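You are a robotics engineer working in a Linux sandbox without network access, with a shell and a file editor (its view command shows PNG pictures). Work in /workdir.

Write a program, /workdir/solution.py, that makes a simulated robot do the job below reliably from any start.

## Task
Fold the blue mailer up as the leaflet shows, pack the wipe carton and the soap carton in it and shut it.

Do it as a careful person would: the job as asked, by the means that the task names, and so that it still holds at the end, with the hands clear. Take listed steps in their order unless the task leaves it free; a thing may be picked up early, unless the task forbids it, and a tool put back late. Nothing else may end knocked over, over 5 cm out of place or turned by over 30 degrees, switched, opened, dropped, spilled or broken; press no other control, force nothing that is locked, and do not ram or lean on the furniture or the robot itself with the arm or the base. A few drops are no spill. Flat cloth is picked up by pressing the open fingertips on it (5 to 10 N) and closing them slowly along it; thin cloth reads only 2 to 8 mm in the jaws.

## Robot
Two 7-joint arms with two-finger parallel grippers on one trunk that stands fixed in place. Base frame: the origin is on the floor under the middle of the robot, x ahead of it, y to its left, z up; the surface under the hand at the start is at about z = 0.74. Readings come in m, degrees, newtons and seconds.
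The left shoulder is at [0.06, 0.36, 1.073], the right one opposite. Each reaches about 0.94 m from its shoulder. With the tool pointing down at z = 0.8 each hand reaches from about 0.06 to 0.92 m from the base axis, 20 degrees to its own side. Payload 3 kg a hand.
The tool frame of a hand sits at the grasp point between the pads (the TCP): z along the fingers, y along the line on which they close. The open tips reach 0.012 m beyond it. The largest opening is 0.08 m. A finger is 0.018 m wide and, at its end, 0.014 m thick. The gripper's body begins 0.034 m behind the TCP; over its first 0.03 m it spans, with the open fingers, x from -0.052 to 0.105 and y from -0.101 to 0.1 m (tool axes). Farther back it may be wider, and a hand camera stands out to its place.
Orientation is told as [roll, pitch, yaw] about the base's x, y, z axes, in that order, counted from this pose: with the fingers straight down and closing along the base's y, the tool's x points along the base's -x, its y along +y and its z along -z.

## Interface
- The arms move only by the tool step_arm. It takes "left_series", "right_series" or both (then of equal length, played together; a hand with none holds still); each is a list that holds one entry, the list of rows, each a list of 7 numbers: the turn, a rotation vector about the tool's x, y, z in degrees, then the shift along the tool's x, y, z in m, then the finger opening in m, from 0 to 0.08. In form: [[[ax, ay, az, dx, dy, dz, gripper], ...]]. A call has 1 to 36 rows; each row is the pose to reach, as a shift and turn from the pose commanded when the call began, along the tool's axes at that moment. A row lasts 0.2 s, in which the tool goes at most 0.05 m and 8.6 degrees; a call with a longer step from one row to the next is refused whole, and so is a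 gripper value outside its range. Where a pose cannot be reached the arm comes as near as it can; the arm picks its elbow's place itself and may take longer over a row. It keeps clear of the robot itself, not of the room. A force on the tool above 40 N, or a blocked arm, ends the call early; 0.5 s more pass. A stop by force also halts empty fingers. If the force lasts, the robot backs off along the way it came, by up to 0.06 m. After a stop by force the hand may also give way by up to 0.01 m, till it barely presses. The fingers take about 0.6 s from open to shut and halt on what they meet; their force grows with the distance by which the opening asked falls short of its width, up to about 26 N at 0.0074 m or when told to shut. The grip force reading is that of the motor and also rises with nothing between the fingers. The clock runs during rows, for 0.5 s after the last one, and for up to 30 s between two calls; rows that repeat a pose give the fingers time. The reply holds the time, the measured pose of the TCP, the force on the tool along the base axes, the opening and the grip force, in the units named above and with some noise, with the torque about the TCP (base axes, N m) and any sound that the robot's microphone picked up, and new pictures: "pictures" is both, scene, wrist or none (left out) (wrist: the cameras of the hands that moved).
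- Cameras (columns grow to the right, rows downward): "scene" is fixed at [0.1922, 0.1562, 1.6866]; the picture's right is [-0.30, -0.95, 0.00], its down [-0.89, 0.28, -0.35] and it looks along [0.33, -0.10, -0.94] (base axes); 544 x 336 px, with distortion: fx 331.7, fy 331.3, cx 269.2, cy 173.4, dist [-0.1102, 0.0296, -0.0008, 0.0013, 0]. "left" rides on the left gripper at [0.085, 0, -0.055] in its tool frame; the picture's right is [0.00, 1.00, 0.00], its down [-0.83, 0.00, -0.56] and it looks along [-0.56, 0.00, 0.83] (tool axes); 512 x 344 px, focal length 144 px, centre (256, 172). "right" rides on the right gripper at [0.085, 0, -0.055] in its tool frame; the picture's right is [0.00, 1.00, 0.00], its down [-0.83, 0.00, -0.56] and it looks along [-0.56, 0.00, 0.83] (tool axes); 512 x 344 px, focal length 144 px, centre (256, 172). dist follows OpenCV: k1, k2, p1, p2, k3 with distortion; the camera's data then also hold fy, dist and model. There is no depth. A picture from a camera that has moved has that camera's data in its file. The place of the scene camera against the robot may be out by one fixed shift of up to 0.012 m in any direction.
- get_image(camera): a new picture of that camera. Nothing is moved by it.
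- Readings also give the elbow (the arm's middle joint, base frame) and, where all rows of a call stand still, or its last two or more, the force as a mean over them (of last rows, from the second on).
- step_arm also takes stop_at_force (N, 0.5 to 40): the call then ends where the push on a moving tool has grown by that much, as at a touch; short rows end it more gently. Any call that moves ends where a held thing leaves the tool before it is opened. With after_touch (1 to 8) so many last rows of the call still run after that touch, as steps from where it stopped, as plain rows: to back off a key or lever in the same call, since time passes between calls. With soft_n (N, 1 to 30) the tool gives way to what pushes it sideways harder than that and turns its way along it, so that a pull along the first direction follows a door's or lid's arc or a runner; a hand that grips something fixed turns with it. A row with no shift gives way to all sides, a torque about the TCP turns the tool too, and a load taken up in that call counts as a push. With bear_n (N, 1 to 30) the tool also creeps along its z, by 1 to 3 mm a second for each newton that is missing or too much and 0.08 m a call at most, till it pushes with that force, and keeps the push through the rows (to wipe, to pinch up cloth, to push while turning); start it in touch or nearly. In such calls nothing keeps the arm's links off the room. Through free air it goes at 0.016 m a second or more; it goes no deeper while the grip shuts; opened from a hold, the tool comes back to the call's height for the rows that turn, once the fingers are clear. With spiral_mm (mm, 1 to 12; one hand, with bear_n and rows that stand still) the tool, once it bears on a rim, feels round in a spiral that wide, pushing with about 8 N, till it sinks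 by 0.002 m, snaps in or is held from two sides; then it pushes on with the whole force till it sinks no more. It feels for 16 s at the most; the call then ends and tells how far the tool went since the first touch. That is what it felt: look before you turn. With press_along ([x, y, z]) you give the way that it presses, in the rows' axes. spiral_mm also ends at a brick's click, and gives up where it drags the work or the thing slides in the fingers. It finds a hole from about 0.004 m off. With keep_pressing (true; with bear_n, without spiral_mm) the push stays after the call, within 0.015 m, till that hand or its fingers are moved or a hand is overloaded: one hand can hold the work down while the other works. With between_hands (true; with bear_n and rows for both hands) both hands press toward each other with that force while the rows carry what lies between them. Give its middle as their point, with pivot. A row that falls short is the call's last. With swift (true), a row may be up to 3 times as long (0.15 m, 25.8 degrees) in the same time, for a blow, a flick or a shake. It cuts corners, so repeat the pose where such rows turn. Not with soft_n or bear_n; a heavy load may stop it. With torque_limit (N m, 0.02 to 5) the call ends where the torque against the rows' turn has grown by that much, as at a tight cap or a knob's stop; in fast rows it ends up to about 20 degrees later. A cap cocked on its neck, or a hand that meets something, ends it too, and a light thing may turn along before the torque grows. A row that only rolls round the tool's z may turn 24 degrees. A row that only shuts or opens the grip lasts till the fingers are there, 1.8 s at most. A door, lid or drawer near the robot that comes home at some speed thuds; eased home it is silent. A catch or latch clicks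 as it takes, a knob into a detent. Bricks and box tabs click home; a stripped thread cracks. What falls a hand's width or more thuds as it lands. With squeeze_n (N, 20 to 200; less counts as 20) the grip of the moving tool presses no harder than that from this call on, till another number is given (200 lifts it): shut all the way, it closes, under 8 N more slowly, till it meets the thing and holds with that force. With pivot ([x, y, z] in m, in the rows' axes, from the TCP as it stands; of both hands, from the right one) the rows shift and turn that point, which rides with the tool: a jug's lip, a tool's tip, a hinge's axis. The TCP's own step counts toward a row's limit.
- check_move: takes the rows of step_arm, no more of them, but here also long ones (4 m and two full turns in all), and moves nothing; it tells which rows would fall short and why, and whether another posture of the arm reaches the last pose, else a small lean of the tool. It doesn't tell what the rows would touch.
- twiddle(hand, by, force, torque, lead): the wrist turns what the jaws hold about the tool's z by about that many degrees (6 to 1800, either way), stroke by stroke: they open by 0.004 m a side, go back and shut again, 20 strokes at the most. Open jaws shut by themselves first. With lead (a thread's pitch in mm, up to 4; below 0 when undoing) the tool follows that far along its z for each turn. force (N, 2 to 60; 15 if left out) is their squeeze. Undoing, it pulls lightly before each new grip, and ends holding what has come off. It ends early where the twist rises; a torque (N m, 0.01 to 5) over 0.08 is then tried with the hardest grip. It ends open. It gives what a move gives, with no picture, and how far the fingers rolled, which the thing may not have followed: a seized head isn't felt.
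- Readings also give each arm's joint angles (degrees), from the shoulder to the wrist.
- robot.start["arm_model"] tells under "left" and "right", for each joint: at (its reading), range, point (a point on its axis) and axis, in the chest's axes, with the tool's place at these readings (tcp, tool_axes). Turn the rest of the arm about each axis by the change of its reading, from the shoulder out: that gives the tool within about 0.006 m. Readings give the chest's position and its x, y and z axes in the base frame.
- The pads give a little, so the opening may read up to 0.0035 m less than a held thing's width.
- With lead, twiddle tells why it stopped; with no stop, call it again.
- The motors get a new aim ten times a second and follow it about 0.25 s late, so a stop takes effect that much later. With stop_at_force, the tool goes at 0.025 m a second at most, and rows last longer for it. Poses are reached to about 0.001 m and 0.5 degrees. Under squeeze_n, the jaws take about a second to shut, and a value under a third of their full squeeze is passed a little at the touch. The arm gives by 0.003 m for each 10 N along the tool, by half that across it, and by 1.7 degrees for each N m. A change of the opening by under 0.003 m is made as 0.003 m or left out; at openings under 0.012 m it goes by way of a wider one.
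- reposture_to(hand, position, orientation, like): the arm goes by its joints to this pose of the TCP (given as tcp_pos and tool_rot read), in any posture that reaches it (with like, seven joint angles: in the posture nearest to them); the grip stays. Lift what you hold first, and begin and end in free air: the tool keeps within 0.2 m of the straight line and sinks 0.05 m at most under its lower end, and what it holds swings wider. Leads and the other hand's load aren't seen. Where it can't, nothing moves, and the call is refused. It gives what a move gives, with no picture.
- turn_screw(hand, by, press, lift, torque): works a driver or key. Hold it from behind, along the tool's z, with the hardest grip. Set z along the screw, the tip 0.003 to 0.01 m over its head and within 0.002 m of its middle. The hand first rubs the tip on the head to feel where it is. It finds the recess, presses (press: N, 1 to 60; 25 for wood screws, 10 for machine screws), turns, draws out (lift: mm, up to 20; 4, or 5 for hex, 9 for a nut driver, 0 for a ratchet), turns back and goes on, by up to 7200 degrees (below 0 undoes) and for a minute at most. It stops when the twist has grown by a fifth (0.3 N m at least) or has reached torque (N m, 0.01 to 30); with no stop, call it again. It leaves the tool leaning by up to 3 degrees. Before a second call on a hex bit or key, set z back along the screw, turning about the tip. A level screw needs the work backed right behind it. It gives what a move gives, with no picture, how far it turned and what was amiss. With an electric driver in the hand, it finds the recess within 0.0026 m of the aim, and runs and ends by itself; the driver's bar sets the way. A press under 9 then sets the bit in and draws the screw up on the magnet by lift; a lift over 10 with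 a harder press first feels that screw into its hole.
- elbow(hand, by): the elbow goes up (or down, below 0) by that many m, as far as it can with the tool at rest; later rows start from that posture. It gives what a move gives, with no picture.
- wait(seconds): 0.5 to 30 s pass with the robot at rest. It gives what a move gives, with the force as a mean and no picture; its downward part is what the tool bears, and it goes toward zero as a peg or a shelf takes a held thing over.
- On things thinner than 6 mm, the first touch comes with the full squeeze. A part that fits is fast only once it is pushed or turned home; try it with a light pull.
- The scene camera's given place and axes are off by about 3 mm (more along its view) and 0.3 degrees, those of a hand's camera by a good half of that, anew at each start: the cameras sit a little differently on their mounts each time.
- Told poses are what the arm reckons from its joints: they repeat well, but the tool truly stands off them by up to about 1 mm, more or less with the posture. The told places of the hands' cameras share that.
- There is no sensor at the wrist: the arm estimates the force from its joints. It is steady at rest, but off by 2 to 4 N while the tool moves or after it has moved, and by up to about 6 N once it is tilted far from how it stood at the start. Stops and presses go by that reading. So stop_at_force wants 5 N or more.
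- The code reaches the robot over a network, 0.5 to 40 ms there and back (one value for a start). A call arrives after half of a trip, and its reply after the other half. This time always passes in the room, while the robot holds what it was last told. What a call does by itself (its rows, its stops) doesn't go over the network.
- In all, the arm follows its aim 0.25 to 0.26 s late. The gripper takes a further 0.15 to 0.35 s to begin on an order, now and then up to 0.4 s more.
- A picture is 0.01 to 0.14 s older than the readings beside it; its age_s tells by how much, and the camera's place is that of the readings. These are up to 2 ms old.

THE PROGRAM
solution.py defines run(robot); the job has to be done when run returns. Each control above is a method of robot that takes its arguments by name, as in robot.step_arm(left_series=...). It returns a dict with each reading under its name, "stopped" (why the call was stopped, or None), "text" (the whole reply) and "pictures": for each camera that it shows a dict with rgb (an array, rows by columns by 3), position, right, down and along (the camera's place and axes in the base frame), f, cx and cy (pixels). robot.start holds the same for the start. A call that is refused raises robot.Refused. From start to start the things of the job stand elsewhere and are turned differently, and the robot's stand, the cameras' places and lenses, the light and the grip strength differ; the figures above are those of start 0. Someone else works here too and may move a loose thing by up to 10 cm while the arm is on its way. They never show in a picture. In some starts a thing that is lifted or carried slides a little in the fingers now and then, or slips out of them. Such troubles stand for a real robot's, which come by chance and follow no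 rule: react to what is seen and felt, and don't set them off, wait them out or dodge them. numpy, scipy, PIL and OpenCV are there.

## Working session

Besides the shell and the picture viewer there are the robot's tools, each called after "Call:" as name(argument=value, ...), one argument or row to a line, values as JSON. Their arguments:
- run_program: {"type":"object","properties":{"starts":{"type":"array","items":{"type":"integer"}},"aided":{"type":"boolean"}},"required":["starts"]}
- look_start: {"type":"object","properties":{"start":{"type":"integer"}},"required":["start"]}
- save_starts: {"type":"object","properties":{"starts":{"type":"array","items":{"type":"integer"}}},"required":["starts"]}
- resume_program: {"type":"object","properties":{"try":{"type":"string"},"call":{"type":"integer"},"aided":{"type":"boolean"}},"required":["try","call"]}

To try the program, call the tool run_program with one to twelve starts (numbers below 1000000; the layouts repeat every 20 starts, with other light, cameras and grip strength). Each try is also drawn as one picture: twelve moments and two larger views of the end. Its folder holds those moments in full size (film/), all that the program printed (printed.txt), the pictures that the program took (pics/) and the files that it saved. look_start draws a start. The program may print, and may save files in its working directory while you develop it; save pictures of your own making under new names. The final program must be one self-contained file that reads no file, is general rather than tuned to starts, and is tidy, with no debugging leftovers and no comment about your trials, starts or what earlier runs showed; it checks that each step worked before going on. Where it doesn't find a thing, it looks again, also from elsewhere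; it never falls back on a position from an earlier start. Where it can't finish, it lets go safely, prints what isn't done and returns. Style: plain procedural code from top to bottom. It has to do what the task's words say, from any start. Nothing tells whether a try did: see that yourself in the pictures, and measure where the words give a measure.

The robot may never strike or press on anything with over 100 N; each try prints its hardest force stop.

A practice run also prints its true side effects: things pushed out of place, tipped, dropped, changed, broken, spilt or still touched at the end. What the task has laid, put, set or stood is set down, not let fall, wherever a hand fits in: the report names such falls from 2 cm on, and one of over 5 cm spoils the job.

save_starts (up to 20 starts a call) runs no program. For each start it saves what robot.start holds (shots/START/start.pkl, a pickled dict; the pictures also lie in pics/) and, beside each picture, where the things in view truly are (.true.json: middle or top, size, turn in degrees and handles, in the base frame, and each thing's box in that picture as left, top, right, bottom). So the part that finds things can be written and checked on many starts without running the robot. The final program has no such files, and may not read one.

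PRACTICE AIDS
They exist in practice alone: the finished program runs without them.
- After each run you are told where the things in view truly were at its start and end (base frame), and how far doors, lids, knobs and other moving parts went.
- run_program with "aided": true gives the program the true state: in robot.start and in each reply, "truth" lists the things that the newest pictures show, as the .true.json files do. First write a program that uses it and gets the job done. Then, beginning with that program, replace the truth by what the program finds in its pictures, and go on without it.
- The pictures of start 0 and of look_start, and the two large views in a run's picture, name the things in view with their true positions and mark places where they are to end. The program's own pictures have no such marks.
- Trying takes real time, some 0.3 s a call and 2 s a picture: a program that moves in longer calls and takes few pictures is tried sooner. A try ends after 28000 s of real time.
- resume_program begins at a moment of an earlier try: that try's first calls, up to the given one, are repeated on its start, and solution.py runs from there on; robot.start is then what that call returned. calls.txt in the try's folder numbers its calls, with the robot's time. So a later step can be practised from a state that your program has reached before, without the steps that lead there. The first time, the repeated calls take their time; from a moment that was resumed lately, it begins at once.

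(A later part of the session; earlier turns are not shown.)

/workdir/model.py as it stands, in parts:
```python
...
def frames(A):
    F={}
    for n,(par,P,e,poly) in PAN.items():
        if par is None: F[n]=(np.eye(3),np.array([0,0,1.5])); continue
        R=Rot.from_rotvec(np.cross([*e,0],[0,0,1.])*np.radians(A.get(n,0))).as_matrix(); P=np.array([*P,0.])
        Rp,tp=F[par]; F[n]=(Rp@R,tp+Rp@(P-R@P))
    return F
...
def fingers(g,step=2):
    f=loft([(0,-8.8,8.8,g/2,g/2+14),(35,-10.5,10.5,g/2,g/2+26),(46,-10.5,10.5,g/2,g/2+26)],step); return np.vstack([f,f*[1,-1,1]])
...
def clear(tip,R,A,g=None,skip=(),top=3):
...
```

```bash
cd /workdir && ls && cat core.py && cat steps.py && cat dev.py && cat e1.py && cat b.sh
```

```text
__pycache__
b.sh
chk.py
core.py
dev.py
e1.py
hand_meas.py
kin.py
lg.py
lib0.py
model.py
mont.py
ortho.py
pics
pr.sh
runs
shots
solution.py
start0
steps.py
t1.py
t2.py
tab.py
v
import numpy as np
import cv2
from scipy.spatial.transform import Rotation as Rot

HANDS = ("left", "right")
DOWN = np.diag([-1.0, 1.0, -1.0])   # tool axes with the fingers straight down
TIP = 12.0                          # the fingertips reach this far beyond the TCP
S = {}                              # robot, last reply, commanded poses, pose of the mailer


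def turn(axes, degrees):
    return Rot.from_euler(axes, degrees, degrees=True).as_matrix()


def measured(hand):
    """The TCP (mm) and the tool's axes as last read."""
    return 1000 * np.array(S["last"][hand + "_tcp_pos"]), turn("xyz", S["last"][hand + "_tool_rot"]) @ DOWN


def set_box(x, y, heading):
    S["origin"], S["heading"] = np.array([x, y, S["table"]]), heading
    S["axes"] = turn("z", heading)


def pose(point, heading=0, lean=0, roll=0, gap=0, at=(0, 0, 0), side=1, step=40):
    """A hand pose that puts the point `at` of the fingertips on `point` of the mailer's frame.

    lean tilts the hand toward its camera; side -1 mirrors the pose; step is the way per row."""
    axes = S["axes"] @ turn("ZYX", [side * heading, -lean, side * roll]) @ DOWN
    place = S["origin"] + S["axes"] @ (np.array(point, float) * [1, side, 1])
    return place - axes @ [at[0], side * at[1], TIP - at[2]], axes, gap, step


def attitude(hand, axes):
    """Heading, pitch and roll of a tool, with the heading inside the range of that hand's wrist."""
    angles = Rot.from_matrix(axes @ DOWN).as_euler("ZYX", degrees=True)
    middle = -85 if hand == "left" else 90
    angles[0] = (angles[0] - middle + 180) % 360 + middle - 180
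    return angles


def rows_through(hand, poses):
    place, angles = S[hand][0], attitude(hand, S[hand][1])
    rows = []
    for goal, axes, gap, step in poses:
        change = attitude(hand, axes) - angles
        samples = Rot.from_euler("ZYX", angles + np.linspace(0, 1, 21)[:, None] * change, degrees=True)
        swing = 20 * np.degrees((samples[:-1].inv() * samples[1:]).magnitude().max())
        count = int(np.ceil(max(1, np.linalg.norm(goal - place) / step - 1e-6, swing / 8.3)))
        for part in np.arange(1, count + 1) / count:
            rows.append((place + (goal - place) * part, turn("ZYX", angles + change * part) @ DOWN, gap))
        place, angles = goal, angles + change
    return rows


def series(hand, rows):
    place, axes = S[hand][:2]
    return [[[*Rot.from_matrix(axes.T @ a).as_rotvec(degrees=True).tolist(), *(axes.T @ (p - place) / 1000).tolist(), gap / 1000]
             for p, a, gap in rows]]


def move(paths, **options):
    """Take each hand through its poses. False if the move was stopped or fell short."""
    rows = {hand: rows_through(hand, poses) for hand, poses in paths.items()}
    count = max(map(len, rows.values()))
    rows = {hand: r + r[-1:] * (count - len(r)) for hand, r in rows.items()}
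    for first in range(0, count, 36):
        part = {hand: r[first:first + 36] for hand, r in rows.items()}
        reply = S["last"] = S["robot"].step_arm(**{hand + "_series": series(hand, r) for hand, r in part.items()}, **options)
        S.update({hand: r[-1] for hand, r in part.items()})
        short = [hand for hand in HANDS if reply["stopped"] or hand + " hand out of reach" in reply["text"]]
        for hand in short:
            S[hand] = (*measured(hand), S[hand][2])
        if short:
            return False
    return True


def wait(seconds):
    S["last"] = S["robot"].wait(seconds=seconds)


def begin(robot):
    S.update(robot=robot, last=robot.start, table=740.0)
    for hand in HANDS:
        S[hand] = (*measured(hand), float(np.clip(1000 * robot.start[hand + "_width"], 0, 80)))


def pushing(hand, where, force):
    """The pose `where`, aimed so far beyond a touch that the arm pushes with this force (mailer's axes)."""
    outward = (where[0] - [60, 360 if hand == "left" else -360, 0]) * [1, 1, 0]
    outward /= np.linalg.norm(outward)
    force = S["axes"] @ force
    give = force * [0.43, 0.43, 0.38] + 0.13 * (outward * force[2] + np.array([0, 0, outward @ force]))
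    return (where[0] + give, *where[1:])


# The blank, lying flat: parent, a point of the crease, the way from it into the panel, outline.
PANELS = {
    "base": (None, (0, 0), (1, 0), [(-64, -103), (64, -103), (64, 103), (-64, 103)]),
    "front": ("base", (-64, 0), (-1, 0), [(-126, -100), (-64, -100), (-64, 100), (-126, 100)]),
    "back": ("base", (64, 0), (1, 0), [(64, -100), (127, -100), (127, 100), (64, 100)]),
    "lid": ("back", (127, 0), (1, 0), [(127, -93), (251.5, -93), (251.5, 93), (127, 93)]),
    "tuck": ("lid", (251.5, 0), (1, 0), [(251.5, -88), (295, -88), (309, -74), (309, 74), (295, 88), (251.5, 88)]),
}
EAR = [(67, 100), (67, 157), (70, 160), (109, 160), (122.5, 135), (124.5, 100)]
for sign, mark in ((1, "+"), (-1, "-")):
    for name, parent, crease, outline in (
            ("front ear", "front", 100, [(-u, v) for u, v in EAR]),
            ("back ear", "back", 100, EAR),
            ("outer", "base", 103, [(-65, 103), (65, 103), (65, 166.3), (-65, 166.3)]),
            ("top", "outer" + mark, 166.3, [(-61, 166.3), (61, 166.3), (61, 173.1), (-61, 173.1)]),
            ("inner", "top" + mark, 173.1, [(-61, 173.1), (61, 173.1), (58, 235), (-58, 235)]),
            ("wing", "lid", 92, [(128, 92), (139, 116), (158, 134), (182, 148), (226, 148), (246.7, 92)])):
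        PANELS[name + mark] = (parent, (0, sign * crease), (0, sign), [(u, sign * v) for u, v in outline])


def panel_frames(angles):
    """For each panel, the turn and shift that take its points from the flat blank to the folded one."""
    frames = {"base": (np.eye(3), np.array([0, 0, 1.5]))}
    for name, (parent, crease, way, _) in list(PANELS.items())[1:]:
        fold = Rot.from_rotvec(np.array([way[1], -way[0], 0]) * np.radians(angles.get(name, 0))).as_matrix()
        axes, shift = frames[parent]
        crease = np.array([*crease, 0.0])
        frames[name] = (axes @ fold, shift + axes @ (crease - fold @ crease))
    return frames


def corner(across, along, height, gap):
    """A point on one of the four outer edges of the pair of fingers, `height` back from their tips."""
    return across * (8.8 + 0.05 * height), along * (gap / 2 + 14 + 0.34 * height), height


def sweep(plan, first, last, side=1, step=6):
    """Poses that keep a finger against the outside of a panel, from one stage of a plan to another."""
    keys = np.array(plan["keys"], float)
    poses = []
    for stage in np.linspace(first, last, int(abs(last - first) / 4) + 2):
        *angles, u, v, height, heading, lean, roll = [np.interp(stage, keys[:, 0], k) for k in keys.T[1:]]
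        angles = dict(zip(plan["creases"], angles))
        axes, shift = panel_frames(angles)[plan["creases"][-1]]
        at = corner(*plan["corner"], height, plan["gap"])
        poses.append(pose(axes @ [u, v, -1.5] + shift, heading, lean, roll, plan["gap"], at, side, step))
        S.setdefault("dbg", []).append((stage, angles, poses[-1]))  # DEV
    return poses


# Rows of keys: stage, the creases' angles, the touched point of the blank, its height on the finger,
# and the hand's heading, lean and roll.
FRONT_WALL = dict(creases=["front"], corner=(-1, -1), gap=30, keys=[
    (6, 6, -126, -29, 5.5, 3, 0, 6.4),
    (14, 14, -126, -29, 5.5, 3, 15, 3),
    (30, 30, -126, -29, 5.5, 1, 25, 0),
    (50, 50, -126, -29, 6, 0, 25, 0),
    (65, 65, -126, -29, 12, 0, 25, 0),
    (65.1, 65.1, -114, -29, 0, 0, 25, 0),
    (150, 150, -114, -29, 0, 0, 32, 0)])
BACK_WALL = dict(creases=["front", "back", "lid", "wing+"], corner=(1, -1), gap=0, keys=[
    (2, 80, 1.8, 0, 0, 241.2, 107, 4.5, 15, 0, 11),
    (10, 80, 7, 4, 0, 241.2, 107, 4.5, 10, -5, 5),
    (25, 80, 20, 9, 0, 241.2, 107, 5, -15, 0, -8),
    (45, 80, 40, 10, 3, 237, 119, 10, -60, 22, -10),
    (65, 80, 60, 10, 4, 234, 127, 18, -80, 35, -5),
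    (105, 80, 100, 10, 4, 234, 127, 18, -80, 35, 0)])
BACK_CREASE = dict(creases=["front", "back", "lid", "tuck"], corner=(1, -1), gap=30, keys=[
    (30, 80, 30, 0, 0, 313, -29, 22, 0, 0, 0),
    (45, 80, 45, 0, 0, 309, -29, 22, 0, 0, 0),
    (82, 80, 82, 9, 2, 309, -29, 22, 0, 0, 0),
    (82.1, 80, 82.1, 9, 2, 287, -29, 0, 0, 0, 0),
    (150, 80, 150, 11, 2, 287, -29, 0, 0, 5, 0)])


def hands_of(side):
    """The hand that works on this side of the mailer, and the one that holds it meanwhile."""
    return HANDS if side > 0 else HANDS[::-1]


def pressing(side, spot, force=(0, 0, 0), height=3.0, step=0.7):
    """The holding hand's pose with its fingertips on a spot of flat card."""
    u, v, heading, lean, gap = spot
    where = pose((u, v, height), heading, lean, 0, gap, (8.8, 0, 0), -side, step)
    return pushing(hands_of(side)[1], where, np.array(force, float))


def catch_edge(plan, side, spot, push, weight):
    """Get a finger behind the edge of a flap that lies on the table.

    One corner of the fingertips lifts the edge by friction while the other stays down, then that one takes over."""
    worker, holder = hands_of(side)
    *_, u, v, height, heading, _, roll = plan["keys"][0]
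    face, gap = plan["corner"][0], plan["gap"]
    span = gap + 28
    skew = face * np.degrees(2.6 / span)
    across, along = turn("z", heading + skew).T[:2]
    inward = -face * across
    edge = np.array([u, v, 0]) + span * along

    def at(out, z, tilt=0.0, step=1.0):
        return pose(edge - out * inward + [0, 0, z], heading + 2 * skew, 2 * face, tilt, gap, corner(face, 1, 0, gap), side, step)

    move({worker: [at(8, 100, step=40)], holder: [pressing(side, spot, height=100, step=40)]})
    move({worker: [at(8, 14, step=30), at(8, 2.5, -1, 4), at(8, -1.2, -1, 0.45)],
          holder: [pressing(side, spot, height=16, step=30), pressing(side, spot, height=6, step=3)]})
    S["table"] += measured(worker)[0][2] - S[worker][0][2] - 1.2
    set_box(*S["origin"][:2], S["heading"])
    tell("table %.1f" % S["table"], worker[0])  # DEV
    move({worker: [at(8, 1.2, -1), at(5, 0.4, -1), at(-2, 0.4, -1)]})
    tell("nudge", worker[0], "box")  # DEV
    force = push * inward * [1, side, 1]
    set_box(*(S["origin"] + S["axes"] @ force * 2.5 / push)[:2], S["heading"])
    move({holder: [pressing(side, spot), pressing(side, spot, (0, 0, -0.6 * weight)), pressing(side, spot, -0.5 * force - [0, 0, weight])],
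          worker: [at(0.5, 0.4, -1)] * 12 + [pushing(worker, at(0, 0.4, -1, 0.6), force)]})
    tell("press", "lr", "box")  # DEV
    rise = 0.8 + span * np.sin(np.radians(roll))
    move({worker: [pushing(worker, at(0, rise, roll, 0.8), force + [0, 0, 1.5])]})
    tell("raised", worker[0], S["keys"]+" box")  # DEV
    stage = plan["keys"][0][0]
    move({worker: [pushing(worker, sweep(plan, stage, stage, side, 0.3)[0], force)]})
    tell("caught", worker[0], S["keys"]+" box")  # DEV
    return force


def raise_flap(plan, side, spot, push, weight, stage):
    worker, holder = hands_of(side)
    force = catch_edge(plan, side, spot, push, weight)
    start = sweep(plan, plan["keys"][0][0], 40, side)
    fading = np.interp(np.linspace(0, 1, len(start)), [0.4, 1], [1, 0.3])
    start = [pushing(worker, p, force * f) for p, f in zip(start, fading)]
    for k in range(1, len(start), 3):  # DEV
        move({worker: start[k:k+3]}); tell("up", worker[0], S["keys"])  # DEV
    move({worker: sweep(plan, 40, stage, side)})
    tell("swept", worker[0], S["keys"]+" box")  # DEV


def back_off(hand, way=80):
    """The pose reached by drawing the hand straight back from where it is."""
    place, axes, gap = S[hand]
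    return place - way * axes[:, 2], axes, gap, 25


def above(where, way=80):
    return where[0] + [0, 0, way], where[1], where[2], 40


def parked(side):
    return pose((-20, 250, 150), -90, gap=80, side=side, step=45)


def park():
    move({"left": [parked(1)], "right": [parked(-1)]})


def fold_front_wall():
    spot = (28, 0, -180, 24, 0)
    raise_flap(FRONT_WALL, -1, spot, 8.5, 25, 139)
    wait(6)
    tell("held", "r", "fw rfe box")  # DEV
    move({"right": sweep(FRONT_WALL, 139, 62, -1, 10)})
    let_go(-1, spot)
    tell("free", "", "fw rfe box")  # DEV


def let_go(side, spot):
    worker, holder = hands_of(side)
    move({worker: [back_off(worker)], holder: [pressing(side, spot, step=2), pressing(side, spot, height=110, step=30)]})


def raise_back_wall():
    spot = (-35, 0, 0, 3, 75)
    raise_flap(BACK_WALL, -1, spot, 6, 24, 96)
    wait(4)
    move({"right": sweep(BACK_WALL, 96, 45, -1, 14)})
    tell("back", "r", "bw l box")  # DEV
    let_go(-1, spot)


def crease_back_wall():
    spot = (0, 205, -90, 20, 75)
    start = sweep(BACK_CREASE, 30, 30, -1, 25)[0]
    move({"right": [pose((120, -200, 260), 30, gap=30), above(start, 150)], "left": [pressing(-1, spot, height=60, step=40)]})
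    move({"right": [start], "left": [pressing(-1, spot, height=16, step=30), pressing(-1, spot, height=6, step=3),
                                     pressing(-1, spot), pressing(-1, spot, (0, 0, -22))]})
    tell("flap", "l", "bw l box")  # DEV
    for a, b in ((30, 60), (60, 90), (90, 125), (125, 138)):
        move({"right": sweep(BACK_CREASE, a, b, -1, 18)})
        tell(b, "r", "bw l tf rbe box")  # DEV
    wait(6)
    tell("held", "r", "bw l tf rbe box")  # DEV
    move({"right": sweep(BACK_CREASE, 138, 62, -1, 18)})
    let_go(-1, spot)
    tell("free", "", "fw bw l tf rbe box")  # DEV

# ---------------- development aids
import pickle
np.set_printoptions(precision=1, suppress=True, linewidth=200)
TR = {}; LOG = []
_move = move
def move(paths, **options):
    ok = _move(paths, **options)
    r = S['last']
    LOG.append(({k: v for k, v in r.items() if k != 'pictures'}, {h: S[h] for h in HANDS})); pickle.dump(LOG, open('log.pkl', 'wb'))
    extra = [l for l in r['text'].splitlines() if not l.startswith(('t:', 'left_', 'right_', 'chest', 'left joints', 'right joints', 'pictures', 'stops so', 'truth'))]
    if extra: print('!!', ' '.join(extra).replace('(the readings are from after the stop)','').replace('the force on the tool passed its limit','F').replace('; the commanded pose is now the measured one','')[:200])
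    if not ok:
        S['bad'] = S.get('bad', 0) + 1; tell('STOPPED', 'lr')
        if S['bad'] > S.get('allow', 0): raise Abort
    return ok
class Abort(Exception): pass
def run(robot):
    begin(robot)
    try: trial()
    except Abort: pass
def note(r):
    for t in r.get('truth', []):
        n = t['name']
        if 'now' in t: TR[''.join(w[0] for w in n.split()[2:])] = t['now']
        else: TR[n] = t
def snap(cam):
    r = S['robot'].get_image(camera=cam); note(r); return r
def true_box():
    note(S['last']); t = TR['blue mailer']; set_box(1000*t['centre'][0], 1000*t['centre'][1], t['yaw']+90)
def tell(tag, hands='', keys=''):
    r = S['last']; note(r); o = [str(tag)]
    for h in HANDS:
        if h[0] in hands:
            p, R = measured(h); A = S['axes'].T
            o += [h[0].upper(), np.round(A@(p+R[:,2]*12-S['origin']),1), 'e', np.round(A@(p-S[h][0]),1), 'F', np.round(A@r[h+'_ft_force']).astype(int), 'w%.1f'%(1000*r[h+'_width'])]
    for k in keys.split():
        if k == 'box':
            t = TR['blue mailer']; o += ['box', np.round(S['axes'].T@(1000*np.array(t['centre'])-S['origin'])).astype(int), '%.1f'%(t['yaw']+90-S['heading']), t['tilt']]
        else: o.append(f'{k}={TR.get(k)}')
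    print(*o)

def trial():
    set_box(415.7,49,.7); S['keys']='bw l rlw'
    park(); snap('right'); snap('left')
    raise_back_wall()
    park(); snap('right'); snap('left'); tell('B1','','fw bw l box'); true_box()
    crease_back_wall()
    park(); snap('right'); snap('left'); snap('scene')
#!/bin/sh
cd /workdir && cat core.py $(ls steps.py 2>/dev/null) dev.py e1.py > solution.py && python3 -m py_compile solution.py
```

```bash
cd /workdir && cat model.py && cat chk.py && tail -3 runs/028_start2/calls.txt && ls runs/028_start2 runs/028_start2/pics
```

```text
import numpy as np, cv2
from scipy.spatial.transform import Rotation as Rot
np.set_printoptions(precision=1, suppress=True, linewidth=200)
R0=np.diag([-1.,1,-1])
def rect(u0,u1,v0,v1): return [(u0,v0),(u1,v0),(u1,v1),(u0,v1)]
PAN={'base':(None,(0,0),(1,0),rect(-64,64,-103,103)),
 'fw':('base',(-64,0),(-1,0),rect(-126,-64,-100,100)),
 'bw':('base',(64,0),(1,0),rect(64,127,-100,100)),
 'l':('bw',(127,0),(1,0),rect(127,251.5,-92,92)),
 'tf':('l',(251.5,0),(1,0),[(251.5,-88),(295,-88),(309,-74),(309,74),(295,88),(251.5,88)])}
EAR=[(67,100),(67,157),(70,160),(109,160),(122.5,135),(124.5,100)]
for s,n in ((1,'l'),(-1,'r')):
    m=lambda P,k=1:[(k*u,s*v) for u,v in P]
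    PAN[n+'fe']=('fw',(0,s*100),(0,s),m(EAR,-1)); PAN[n+'be']=('bw',(0,s*100),(0,s),m(EAR))
    PAN[n+'ow']=('base',(0,s*103),(0,s),m(rect(-65,65,103,166.3)))
    PAN[n+'wt']=(n+'ow',(0,s*166.3),(0,s),m(rect(-61,61,166.3,173.1)))
    PAN[n+'iw']=(n+'wt',(0,s*173.1),(0,s),m([(-61,173.1),(61,173.1),(58,235),(-58,235)]))
    PAN[n+'lw']=('l',(0,s*92),(0,s),m([(129,92),(139,116),(158,134),(182,148),(226,148),(246,92)]))
def frames(A):
    F={}
    for n,(par,P,e,poly) in PAN.items():
        if par is None: F[n]=(np.eye(3),np.array([0,0,1.5])); continue
        R=Rot.from_rotvec(np.cross([*e,0],[0,0,1.])*np.radians(A.get(n,0))).as_matrix(); P=np.array([*P,0.])
        Rp,tp=F[par]; F[n]=(Rp@R,tp+Rp@(P-R@P))
    return F
def pt(A,n,u,v,z=0):
    R,t=frames(A)[n]; return R@np.array([u,v,z])+t
def loft(secs,step=4):
    """secs: (h,x0,x1,y0,y1) -> surface points (x,y,-h) relative to the fingertip"""
    out=[]
    for a,b in zip(secs,secs[1:]):
        a=np.array(a,float);b=np.array(b,float)
        for t in np.linspace(0,1,int(max(2,abs(b-a).max()/step+1))):
            h,x0,x1,y0,y1=a+(b-a)*t
            X=np.linspace(x0,x1,int(abs(x1-x0)/step+2));Y=np.linspace(y0,y1,int(abs(y1-y0)/step+2))
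            if h==secs[0][0]: out+=[(x,y,-h) for x in X for y in Y]
            else: out+=[(x,y,-h) for x in X for y in (y0,y1)]+[(x,y,-h) for x in (x0,x1) for y in Y]
    return np.array(out)
def fingers(g,step=2):
    f=loft([(0,-8.8,8.8,g/2,g/2+14),(35,-10.5,10.5,g/2,g/2+26),(46,-10.5,10.5,g/2,g/2+26)],step); return np.vstack([f,f*[1,-1,1]])
PARTS={'body':loft([(46,-16,16,-101,101),(70,-22,22,-103,103),(112,-28,28,-100,100)],5),
 'block':loft([(53,-52,-20,-15,15),(93,-52,-20,-15,15)],5),
 'cam':np.vstack([loft([(57,84,90,-22,22),(68,68,97,-22,22),(81,70,106,-22,22),(95,80,90,-22,22)],5),loft([(82,70,85,-12,12),(100,28,45,-12,12),(112,28,45,-12,12)],5)]),
 'wrist':np.array([(50*np.cos(a),50*np.sin(a),-h) for h in range(112,260,6) for a in np.linspace(0,6.283,50)])}
def pdist(Q,poly):
    P=np.array(poly,float); E=np.roll(P,-1,0)-P; D=Q[:,None,:2]-P
    t=np.clip((D*E).sum(2)/(E*E).sum(1),0,1); d=np.linalg.norm(D-t[...,None]*E,axis=2).min(1)
    c=E[:,0]*D[...,1]-E[:,1]*D[...,0]; ins=(c>=0).all(1)|(c<=0).all(1)
    z=np.abs(Q[:,2])-1.5
    return np.where(ins,np.where(z<1.1,-d,z),np.hypot(d,np.maximum(z,0)))
def bR(r=0,p=0,y=0): return Rot.from_euler('zxy',[y,r,p],degrees=True).as_matrix()@R0
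def hR(y=0,lean=0,roll=0):
    """heading y; lean>0 = top toward the camera side; roll about tool x"""
    return Rot.from_euler('ZYX',[y,-lean,roll],degrees=True).as_matrix()@R0
def clear(tip,R,A,g=None,skip=(),top=3):
    F=frames(A); o=[]; parts=dict(PARTS)
    if g is not None: parts['fing']=fingers(g,3)
    for k,P in parts.items():
        W=P@R.T+tip
        if k!='fing': o.append((W[:,2].min(),k,'table'))
        for n,(Rp,t) in F.items():
            if k=='fing' and n in skip: continue
            Q=(W-t)@Rp; poly=np.array(PAN[n][3]); m=(np.abs(Q[:,2])<30)&(Q[:,:2]>poly.min(0)-30).all(1)&(Q[:,:2]<poly.max(0)+30).all(1)
            if m.any(): o.append((pdist(Q[m],poly).min(),k,n))
    o.sort(); return [(round(float(d),1),a,b) for d,a,b in o[:top]]
def handgap(t1,R1,t2,R2):
    from scipy.spatial import cKDTree
    P=np.vstack([*PARTS.values(),fingers(0,5)]); return round(float(cKDTree(P@R1.T+t1).query(P@R2.T+t2)[0].min()))
import sys, model as M
exec(open('core.py').read()+open('steps.py').read())
S['table']=0; set_box(0,0,0)
N={'front':'fw','back':'bw','lid':'l','tuck':'tf'}
for m,n in (('+','l'),('-','r')):
    for a,b in (('front ear','fe'),('back ear','be'),('outer','ow'),('top','wt'),('inner','iw'),('wing','lw')): N[a+m]=n+b
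def check(plan,a,b,other=None,every=2,extra={}):
    S['dbg']=[]; sweep(plan,a,b)
    for st,A,(p,R,g,_) in S['dbg'][::every]+S['dbg'][-1:]:
        A={N[k]:v for k,v in {**extra,**A}.items()}; tip=p+12*R[:,2]
        o='' if other is None else (M.handgap(tip,R,other[0]+12*other[1][:,2],other[1]),M.clear(other[0]+12*other[1][:,2],other[1],A,top=1))
        print('%.0f'%st,np.round(tip),*['%.0f %s/%s'%c for c in M.clear(tip,R,A,g)],o,sep='; ')
54 132.7 s get_image
55 132.7 s get_image
56 132.8 s get_image
runs/028_start2:
calls.txt
film
film.png
log.pkl
pics
printed.txt
solution.py

runs/028_start2/pics:
035_right.json
035_right.png
036_left.json
036_left.png
058_right.json
058_right.png
059_left.json
059_left.png
075_right.json
075_right.png
076_left.json
076_left.png
077_scene.json
077_scene.png
```

View /workdir/runs/028_start2/film.png

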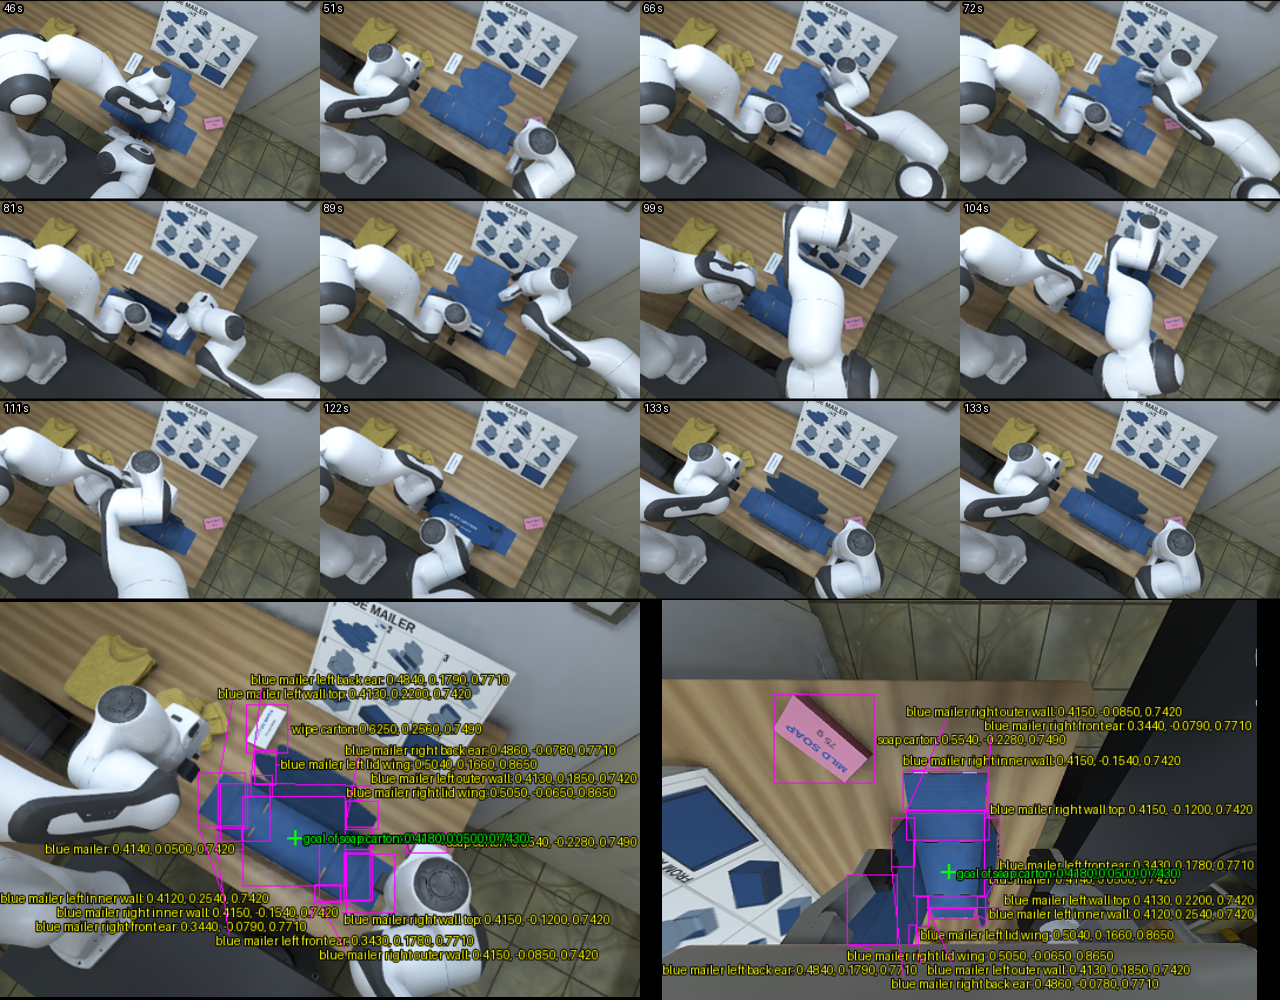

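```bash
cd /workdir && ls pics v start0 start0/pics && cat runs/028_start2/printed.txt && cat shots/2/pics/000_scene.true.json | head -c 6000
```

```text
pics:

start0:
pics

start0/pics:
000_left.json
000_left.png
000_right.json
000_right.png
000_scene.json
000_scene.png

v:
a.png
all.png
b.png
table 740.1 R [ 253.6 -126.9    0.6] e [0.7 0.2 1.3] F [0 1 2] w0.0
nudge R [ 243.8 -123.3    0.8] e [ 0.2  0.4 -0.2] F [ 2 -1 -1] w0.0 box [-2  1  1] 0.3 0
press L [-26.3  -0.1   3.6] e [ 0.9 -1.8  8.9] F [-1  0 25] w74.9 R [ 245.  -123.6    0.9] e [ 1.9 -0.1  0.4] F [ 6 -1  0] w0.0 box [1 0 1] 0.3 0
raised R [ 244.6 -124.1    3.9] e [ 1.4 -0.5  0.1] F [ 4 -4 -1] w0.0 bw=0.5 l=0.4 rlw=5.0 box [1 0 1] 0.3 0
caught R [ 244.7 -123.5    4.2] e [1.4 0.4 0.7] F [ 4 -1  1] w0.0 bw=0.9 l=0.5 rlw=2.0 box [1 0 1] 0.3 0
up R [ 242.8 -122.2   36.5] e [0.9 0.2 1. ] F [ 5  0 -1] w0.0 bw=8.3 l=6.8 rlw=0.7
up R [ 235.5 -118.5   68.5] e [ 0.7 -0.1 -0.5] F [ 4 -3  0] w0.0 bw=16.7 l=11.6 rlw=1.9
up R [ 221.1 -116.3   98.4] e [0.5 1.4 0.2] F [4 2 0] w0.0 bw=26.6 l=13.0 rlw=4.2
up R [ 214.4 -115.8  108. ] e [0.7 0.9 1.1] F [5 2 1] w0.0 bw=30.1 l=12.9 rlw=4.8
swept R [  65.  -112.7  159.8] e [ 0.7 -0.6 -0.1] F [2 1 1] w0.0 bw=89.2 l=9.1 rlw=5.6 box [1 0 1] -0.7 0
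back R [ 203.  -115.4  117.6] e [-0.1 -0.3 -0.2] F [ 0 -1  1] w0.0 bw=44.2 l=0.8 box [1 0 1] -0.7 0
B1 fw=79.2 bw=44.2 l=0.8 box [1 0 1] -0.7 0
flap L [  0.2 196.9   6. ] e [ 2.9 -0.8  8.4] F [ 4 -2 22] w74.9 bw=43.6 l=0.7 box [0 0 2] 0.0 0
60 R [186.9  -8.3 197.1] e [ 0.1 -0.9  0.3] F [ 0  0 -1] w30.0 bw=60.8 l=2.5 tf=0.2 rbe=0.0 box [0 0 2] 0.0 0
90 R [ 47.3  -0.7 222.6] e [-0.1 -0.7  0.1] F [ 2 -1  0] w30.0 bw=92.2 l=6.5 tf=1.5 rbe=0.0 box [0 0 2] 0.0 0
125 R [-77.2  -0.2 166.4] e [-0.4 -0.3 -0.1] F [1 1 2] w30.0 bw=127.5 l=7.3 tf=1.5 rbe=0.0 box [0 0 2] 0.0 0
138 R [-110.5   -0.2  128.3] e [ 0.  -0.3  0.5] F [2 0 1] w30.0 bw=136.0 l=13.5 tf=1.9 rbe=0.0 box [0 0 2] 0.0 0
held R [-110.7   -0.3  128.4] e [-0.1 -0.4  0.6] F [0 1 2] w30.0 bw=136.8 l=12.4 tf=1.9 rbe=0.0 box [0 0 2] 0.0 0
free fw=79.2 bw=77.1 l=1.3 tf=1.5 rbe=0.0 box [0 0 2] 0.0 0
{"time_s": 0.0, "things": [{"name": "blue mailer", "centre": [0.413, 0.049, 0.741], "size": [0.206, 0.128, 0.003], "yaw": -89.0, "tilt": 0, "foot_top_z": [0.74, 0.743], "box": [206, 165, 294, 242]}, {"name": "wipe carton", "centre": [0.625, 0.256, 0.749], "size": [0.115, 0.054, 0.018], "yaw": 5.0, "tilt": 0, "foot_top_z": [0.74, 0.758], "box": [209, 89, 243, 128]}, {"name": "blue mailer inside", "top": [0.417, 0.049, 0.743], "size": [0.162, 0.101], "yaw": -89.0}, {"name": "soap carton", "centre": [0.554, -0.228, 0.749], "size": [0.085, 0.052, 0.018], "yaw": -51.0, "tilt": 0, "foot_top_z": [0.74, 0.758], "box": [345, 196, 380, 220]}, {"name": "blue mailer left lid wing", "centre": [0.603, 0.166, 0.741], "handles": [[0.616, 0.189, 0.741]], "moves": "turns", "axis": [1.0, 0.01, 0.0], "pivot": [0.6, 0.143, 0.741], "now": 0.0, "shut_open": [90.0, 0.0], "box": [238, 113, 265, 148]}, {"name": "blue mailer left back ear", "centre": [0.506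, 0.178, 0.741], "handles": [[0.502, 0.202, 0.741]], "moves": "turns", "axis": [1.0, 0.01, 0.0], "pivot": [0.508, 0.15, 0.741], "now": 0.0, "shut_open": [90.0, 0.0], "box": [215, 143, 242, 165]}, {"name": "blue mailer left wall top", "centre": [0.411, 0.219, 0.741], "moves": "turns", "axis": [1.0, 0.01, 0.0], "pivot": [0.411, 0.215, 0.741], "now": 0.0, "shut_open": [90.0, 0.0], "box": [186, 155, 210, 192]}, {"name": "blue mailer left inner wall", "centre": [0.411, 0.253, 0.741], "handles": [[0.411, 0.276, 0.741]], "moves": "turns", "axis": [1.0, 0.01, 0.0], "pivot": [0.411, 0.222, 0.741], "now": 0.0, "shut_open": [90.0, 0.0], "box": [168, 146, 208, 191]}, {"name": "blue mailer left outer wall", "centre": [0.412, 0.184, 0.741], "moves": "turns", "axis": [1.0, 0.01, 0.0], "pivot": [0.412, 0.152, 0.741], "now": 0.0, "shut_open": [90.0, 0.0], "box": [187, 154, 230, 204]}, {"name": "blue mailer lid", "centre": [0.603, 0.051, 0.741], "moves": "turns", "axis": [0.01, -1.0, 0.0], "pivot": [0.54, 0.05, 0.741], "now": 0.0, "shut_open": [90.0, 0.0], "box": [245, 115, 322, 180]}, {"name": "blue mailer back wall", "centre": [0.509, 0.05, 0.741], "moves": "turns", "axis": [0.01, -1.0, 0.0], "pivot": [0.477, 0.049, 0.741], "now": -0.0, "shut_open": [90.0, 0.0], "box": [231, 148, 304, 200]}, {"name": "yellow t-shirt", "centre": [0.521, 0.45, 0.772], "corners": [[0.42, 0.5, 0.744], [0.568, 0.332, 0.748], [0.62, 0.405, 0.742], [0.45, 0.549, 0.744]], "top_z": 0.851, "own_corners": [[0.442, 0.445, 0.741], [0.514, 0.454, 0.741], [0.57, 0.351, 0.741], [0.466, 0.526, 0.741]], "lies_open": 0.2, "neck": [0.605, 0.427, 0.745], "box": [120, 112, 184, 133]}, {"name": "blue mailer tuck flap", "centre": [0.693, 0.052, 0.741], "handles": [[0.713, 0.052, 0.741]], "moves": "turns", "axis": [0.01, -1.0,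 0.0], "pivot": [0.665, 0.051, 0.741], "now": -0.0, "shut_open": [90.0, 0.0], "box": [268, 103, 326, 143]}, {"name": "blue mailer left front ear", "centre": [0.318, 0.177, 0.741], "handles": [[0.321, 0.2, 0.741]], "moves": "turns", "axis": [1.0, 0.01, 0.0], "pivot": [0.316, 0.148, 0.741], "now": -0.0, "shut_open": [90.0, 0.0], "box": [180, 196, 207, 223]}, {"name": "mailer leaflet", "centre": [0.835, 0.014, 0.873], "size": [0.42, 0.193, 0.265], "yaw": -92.0, "tilt": 0, "foot_top_z": [0.74, 1.005], "box": [256, -11, 441, 150]}, {"name": "blue mailer right lid wing", "centre": [0.605, -0.065, 0.741], "handles": [[0.619, -0.087, 0.741]], "moves": "turns", "axis": [-1.0, -0.01, 0.0], "pivot": [0.602, -0.041, 0.741], "now": 0.0, "shut_open": [90.0, 0.0], "box": [302, 145, 334, 181]}]}
```

```bash
cd /workdir && cat > opt_ear.py <<'EOF'
import numpy as np, model as M, itertools, sys
from scipy.optimize import minimize
def place(A,name,u,v,R,g=0):
    """tip position so that the fingers just touch the outside of the panel"""
    Rp,t=M.frames(A)[name]; n=-Rp[:,2]
    F=M.fingers(g,2)@R.T
    anchor=Rp@[u,v,-1.5]+t
    Q=(F+anchor-t)@Rp
    P=np.array(M.PAN[name][3],float); E=np.roll(P,-1,0)-P; D=Q[:,None,:2]-P
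    c=E[:,0]*D[...,1]-E[:,1]*D[...,0]; ins=(c>=0).all(1)|(c<=0).all(1)
    if not ins.any(): return None,None
    k=np.argmin((F@n)[ins]); off=-(F@n)[ins][k]
    return anchor+off*n, Q[ins][k][:2]
if __name__=='__main__':
  name=sys.argv[1]; sg=1 if name=='lbe' else -1
  for phi in eval(sys.argv[2]):
    res=[]
    for hd,ln,ro,d in itertools.product((-60,-45,-30,-15,0,15),(-15,0,15,30,40),(-25,-12,0),(22,30,38)):
        R=M.hR(hd,ln,ro); worst=99
        for w in (77,90):
            A={'fw':80,'bw':77,name:phi}; A['bw' if sg>0 else 'fw']=w
            if sg>0: A['lfe']=0
            tip,c=place(A,name,sg*(64+d),145,R)
            cl=M.clear(tip,R,A,0,skip=(name,),top=1)[0]
            if cl[0]<worst: worst=cl[0]; why=cl
            if worst<3: break
        if worst>=3: res.append((min(worst,10)-0.3*(abs(c[0])-64),hd,ln,ro,d,why,np.round([abs(c[0])-64,c[1]-100])))
    res.sort(key=lambda r:-r[0])
    print(phi,len(res))
    for r in res[:5]: print('   ',*r[1:])
EOF
(time python3 opt_ear.py lbe "(-10,15,45)") > o1.txt 2>&1 & python3 opt_ear.py lbe "(80,110,142)" > o2.txt 2>&1; wait; cat o1.txt o2.txt
```

```text
-10 5
    -60 40 -12 38 (9.4, 'body', 'llw') [49. 51.]
    -60 30 -25 22 (4.6, 'body', 'llw') [45. 57.]
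    -60 40 -25 38 (5.3, 'cam', 'table') [48. 54.]
    -45 40 -25 38 (4.2, 'cam', 'table') [50. 49.]
    -60 40 0 38 (3.5, 'block', 'llw') [50. 49.]
15 23
    -45 30 -25 22 (11.1, 'body', 'table') [41. 59.]
    -60 30 -25 22 (6.8, 'block', 'llw') [34. 59.]
    -45 30 -25 30 (10.7, 'block', 'llw') [45. 57.]
    -30 30 -25 30 (12.8, 'body', 'llw') [47. 52.]
    -30 30 -25 38 (11.6, 'body', 'llw') [50. 49.]
45 39
    -15 30 -25 22 (11.0, 'fing', 'low') [41. 59.]
    -30 40 -12 30 (9.9, 'cam', 'liw') [43. 59.]
    -30 30 -25 22 (6.8, 'block', 'llw') [34. 59.]
    -15 15 -25 22 (11.0, 'block', 'llw') [46. 54.]
    -15 30 -25 30 (9.7, 'block', 'llw') [45. 57.]

real	0m7.530s
user	0m7.317s
sys	0m0.048s
80 31
    -30 30 -25 22 (9.0, 'block', 'llw') [32. 45.]
    -60 30 -12 22 (7.6, 'block', 'llw') [29. 52.]
    -60 40 -12 30 (9.9, 'cam', 'liw') [38. 52.]
    -45 30 -12 22 (7.2, 'block', 'llw') [29. 48.]
    -30 30 -12 22 (6.4, 'cam', 'lfe') [29. 44.]
110 24
    -45 30 -12 22 (5.8, 'cam', 'lfe') [29. 55.]
    -45 30 -12 30 (6.8, 'cam', 'lfe') [37. 55.]
    -60 40 -12 30 (6.7, 'body', 'fw') [38. 58.]
    -45 40 -25 38 (9.3, 'block', 'llw') [48. 54.]
    0 15 0 38 (11.3, 'block', 'l') [52. 46.]
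142 2
    15 15 -12 38 (4.0, 'block', 'l') [43. 47.]
    0 15 0 38 (3.2, 'block', 'l') [46. 53.]
```

```bash
cd /workdir && cat > opt2.py <<'EOF'
import numpy as np, model as M, sys
from opt_ear import place
from scipy.optimize import minimize
def run(name,keys):
  sg=1 if name=='lbe' else -1
  for phi,ws,x0 in keys:
    def ev(x,show=False):
        hd,ln,ro,d,r=x; R=M.hR(hd,ln,ro); o=[]
        for w in ws:
            A={'fw':80,'bw':77,name:phi}; A['bw' if sg>0 else 'fw']=w
            tip,c=place(A,name,sg*(64+d),100+r,R)
            if tip is None: return 99
            o+=M.clear(tip,R,A,0,skip=(name,),top=2)
        o.sort()
        if show: print(phi,np.round(x),o[:3],'contact',np.round([abs(c[0])-64,c[1]-100]),'tip',np.round(tip),flush=True)
        return -min(o[0][0],9)+0.15*(abs(c[0])-64)+0.002*np.sum((x-x0)**2)+0.3*max(0,c[1]-154)+0.1*max(0,145-c[1])
    x0=np.array(x0,float)
    r=minimize(ev,x0,method='Nelder-Mead',options=dict(maxfev=160,initial_simplex=np.vstack([x0,x0+np.diag([8,6,6,5,4])])))
    ev(np.round(r.x),True)
if sys.argv[1]=='b':
  run('lbe',[(-12,(74,80),(-60,38,-12,38,45)),(15,(77,92),(-45,32,-22,30,45)),(45,(77,92),(-25,28,-22,28,45)),(80,(76,90),(-20,22,-15,28,45)),(110,(74,88),(-5,12,-5,28,45)),(145,(72,85),(10,8,-8,26,45))])
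else:
  run('lfe',[(-12,(76,82),(0,15,0,24,42)),(15,(78,92),(0,15,0,24,42)),(45,(78,92),(0,10,-8,24,42)),(80,(78,92),(0,0,-8,24,45)),(110,(76,90),(0,-5,-8,24,45)),(145,(74,86),(10,-8,-8,24,45))])
EOF
python3 opt2.py b > o1.txt 2>&1 & python3 opt2.py f > o2.txt 2>&1; wait; cat o1.txt o2.txt
```

```text
-12 [-60.  38. -13.  37.  48.] [(9.5, 'cam', 'table'), (13.3, 'block', 'llw'), (13.8, 'body', 'llw')] contact [47. 55.] tip [111. 140.  31.]
15 [-41.  33. -23.  33.  45.] [(9.5, 'block', 'llw'), (16.4, 'body', 'llw'), (18.2, 'cam', 'table')] contact [46. 54.] tip [ 72. 149.  35.]
45 [-27.  31. -29.  24.  45.] [(9.0, 'cam', 'liw'), (9.1, 'body', 'table'), (13.4, 'cam', 'liw')] contact [26. 52.] tip [ 43. 143.  25.]
80 [-32.  25. -12.  17.  55.] [(9.1, 'fing', 'low'), (9.2, 'body', 'fw'), (12.6, 'cam', 'lfe')] contact [23. 54.] tip [ 13. 126.  19.]
110 [-6. 11. -4. 25. 50.] [(8.9, 'cam', 'lfe'), (10.2, 'cam', 'fw'), (18.1, 'cam', 'fw')] contact [47. 54.] tip [ 11. 102.  28.]
145 [ 22.   9. -10.  28.  57.] [(9.2, 'block', 'l'), (9.6, 'cam', 'fw'), (17.1, 'cam', 'fw')] contact [41. 60.] tip [20. 63. 33.]
-12 [ -7.  27. -11.  11.  44.] [(9.4, 'body', 'lfe'), (11.7, 'cam', 'table'), (12.7, 'body', 'lfe')] contact [11. 54.] tip [-89. 140.   9.]
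15 [ -3.  15. -11.  15.  57.] [(8.8, 'body', 'lfe'), (9.9, 'fing', 'low'), (9.9, 'fing', 'lwt')] contact [20. 45.] tip [-60. 158.  16.]
45 [ -2.   5. -14.  15.  49.] [(8.6, 'fing', 'low'), (9.4, 'body', 'lfe'), (9.8, 'body', 'lfe')] contact [54. 41.] tip [-41. 147.  16.]
80 [-1.  1. -9. 26. 49.] [(16.0, 'body', 'lfe'), (19.9, 'body', 'lfe'), (20.6, 'fing', 'low')] contact [48. 54.] tip [-18. 128.  26.]
110 [ 3. -9. -5. 20. 52.] [(15.9, 'fing', 'low'), (17.1, 'fing', 'base'), (23.1, 'body', 'lfe')] contact [48. 55.] tip [ -7. 103.  22.]
145 [ 10. -10.  -0.   9.  45.] [(8.6, 'fing', 'base'), (8.9, 'body', 'lfe'), (16.0, 'body', 'lfe')] contact [11. 54.] tip [-26.  72.  13.]
```

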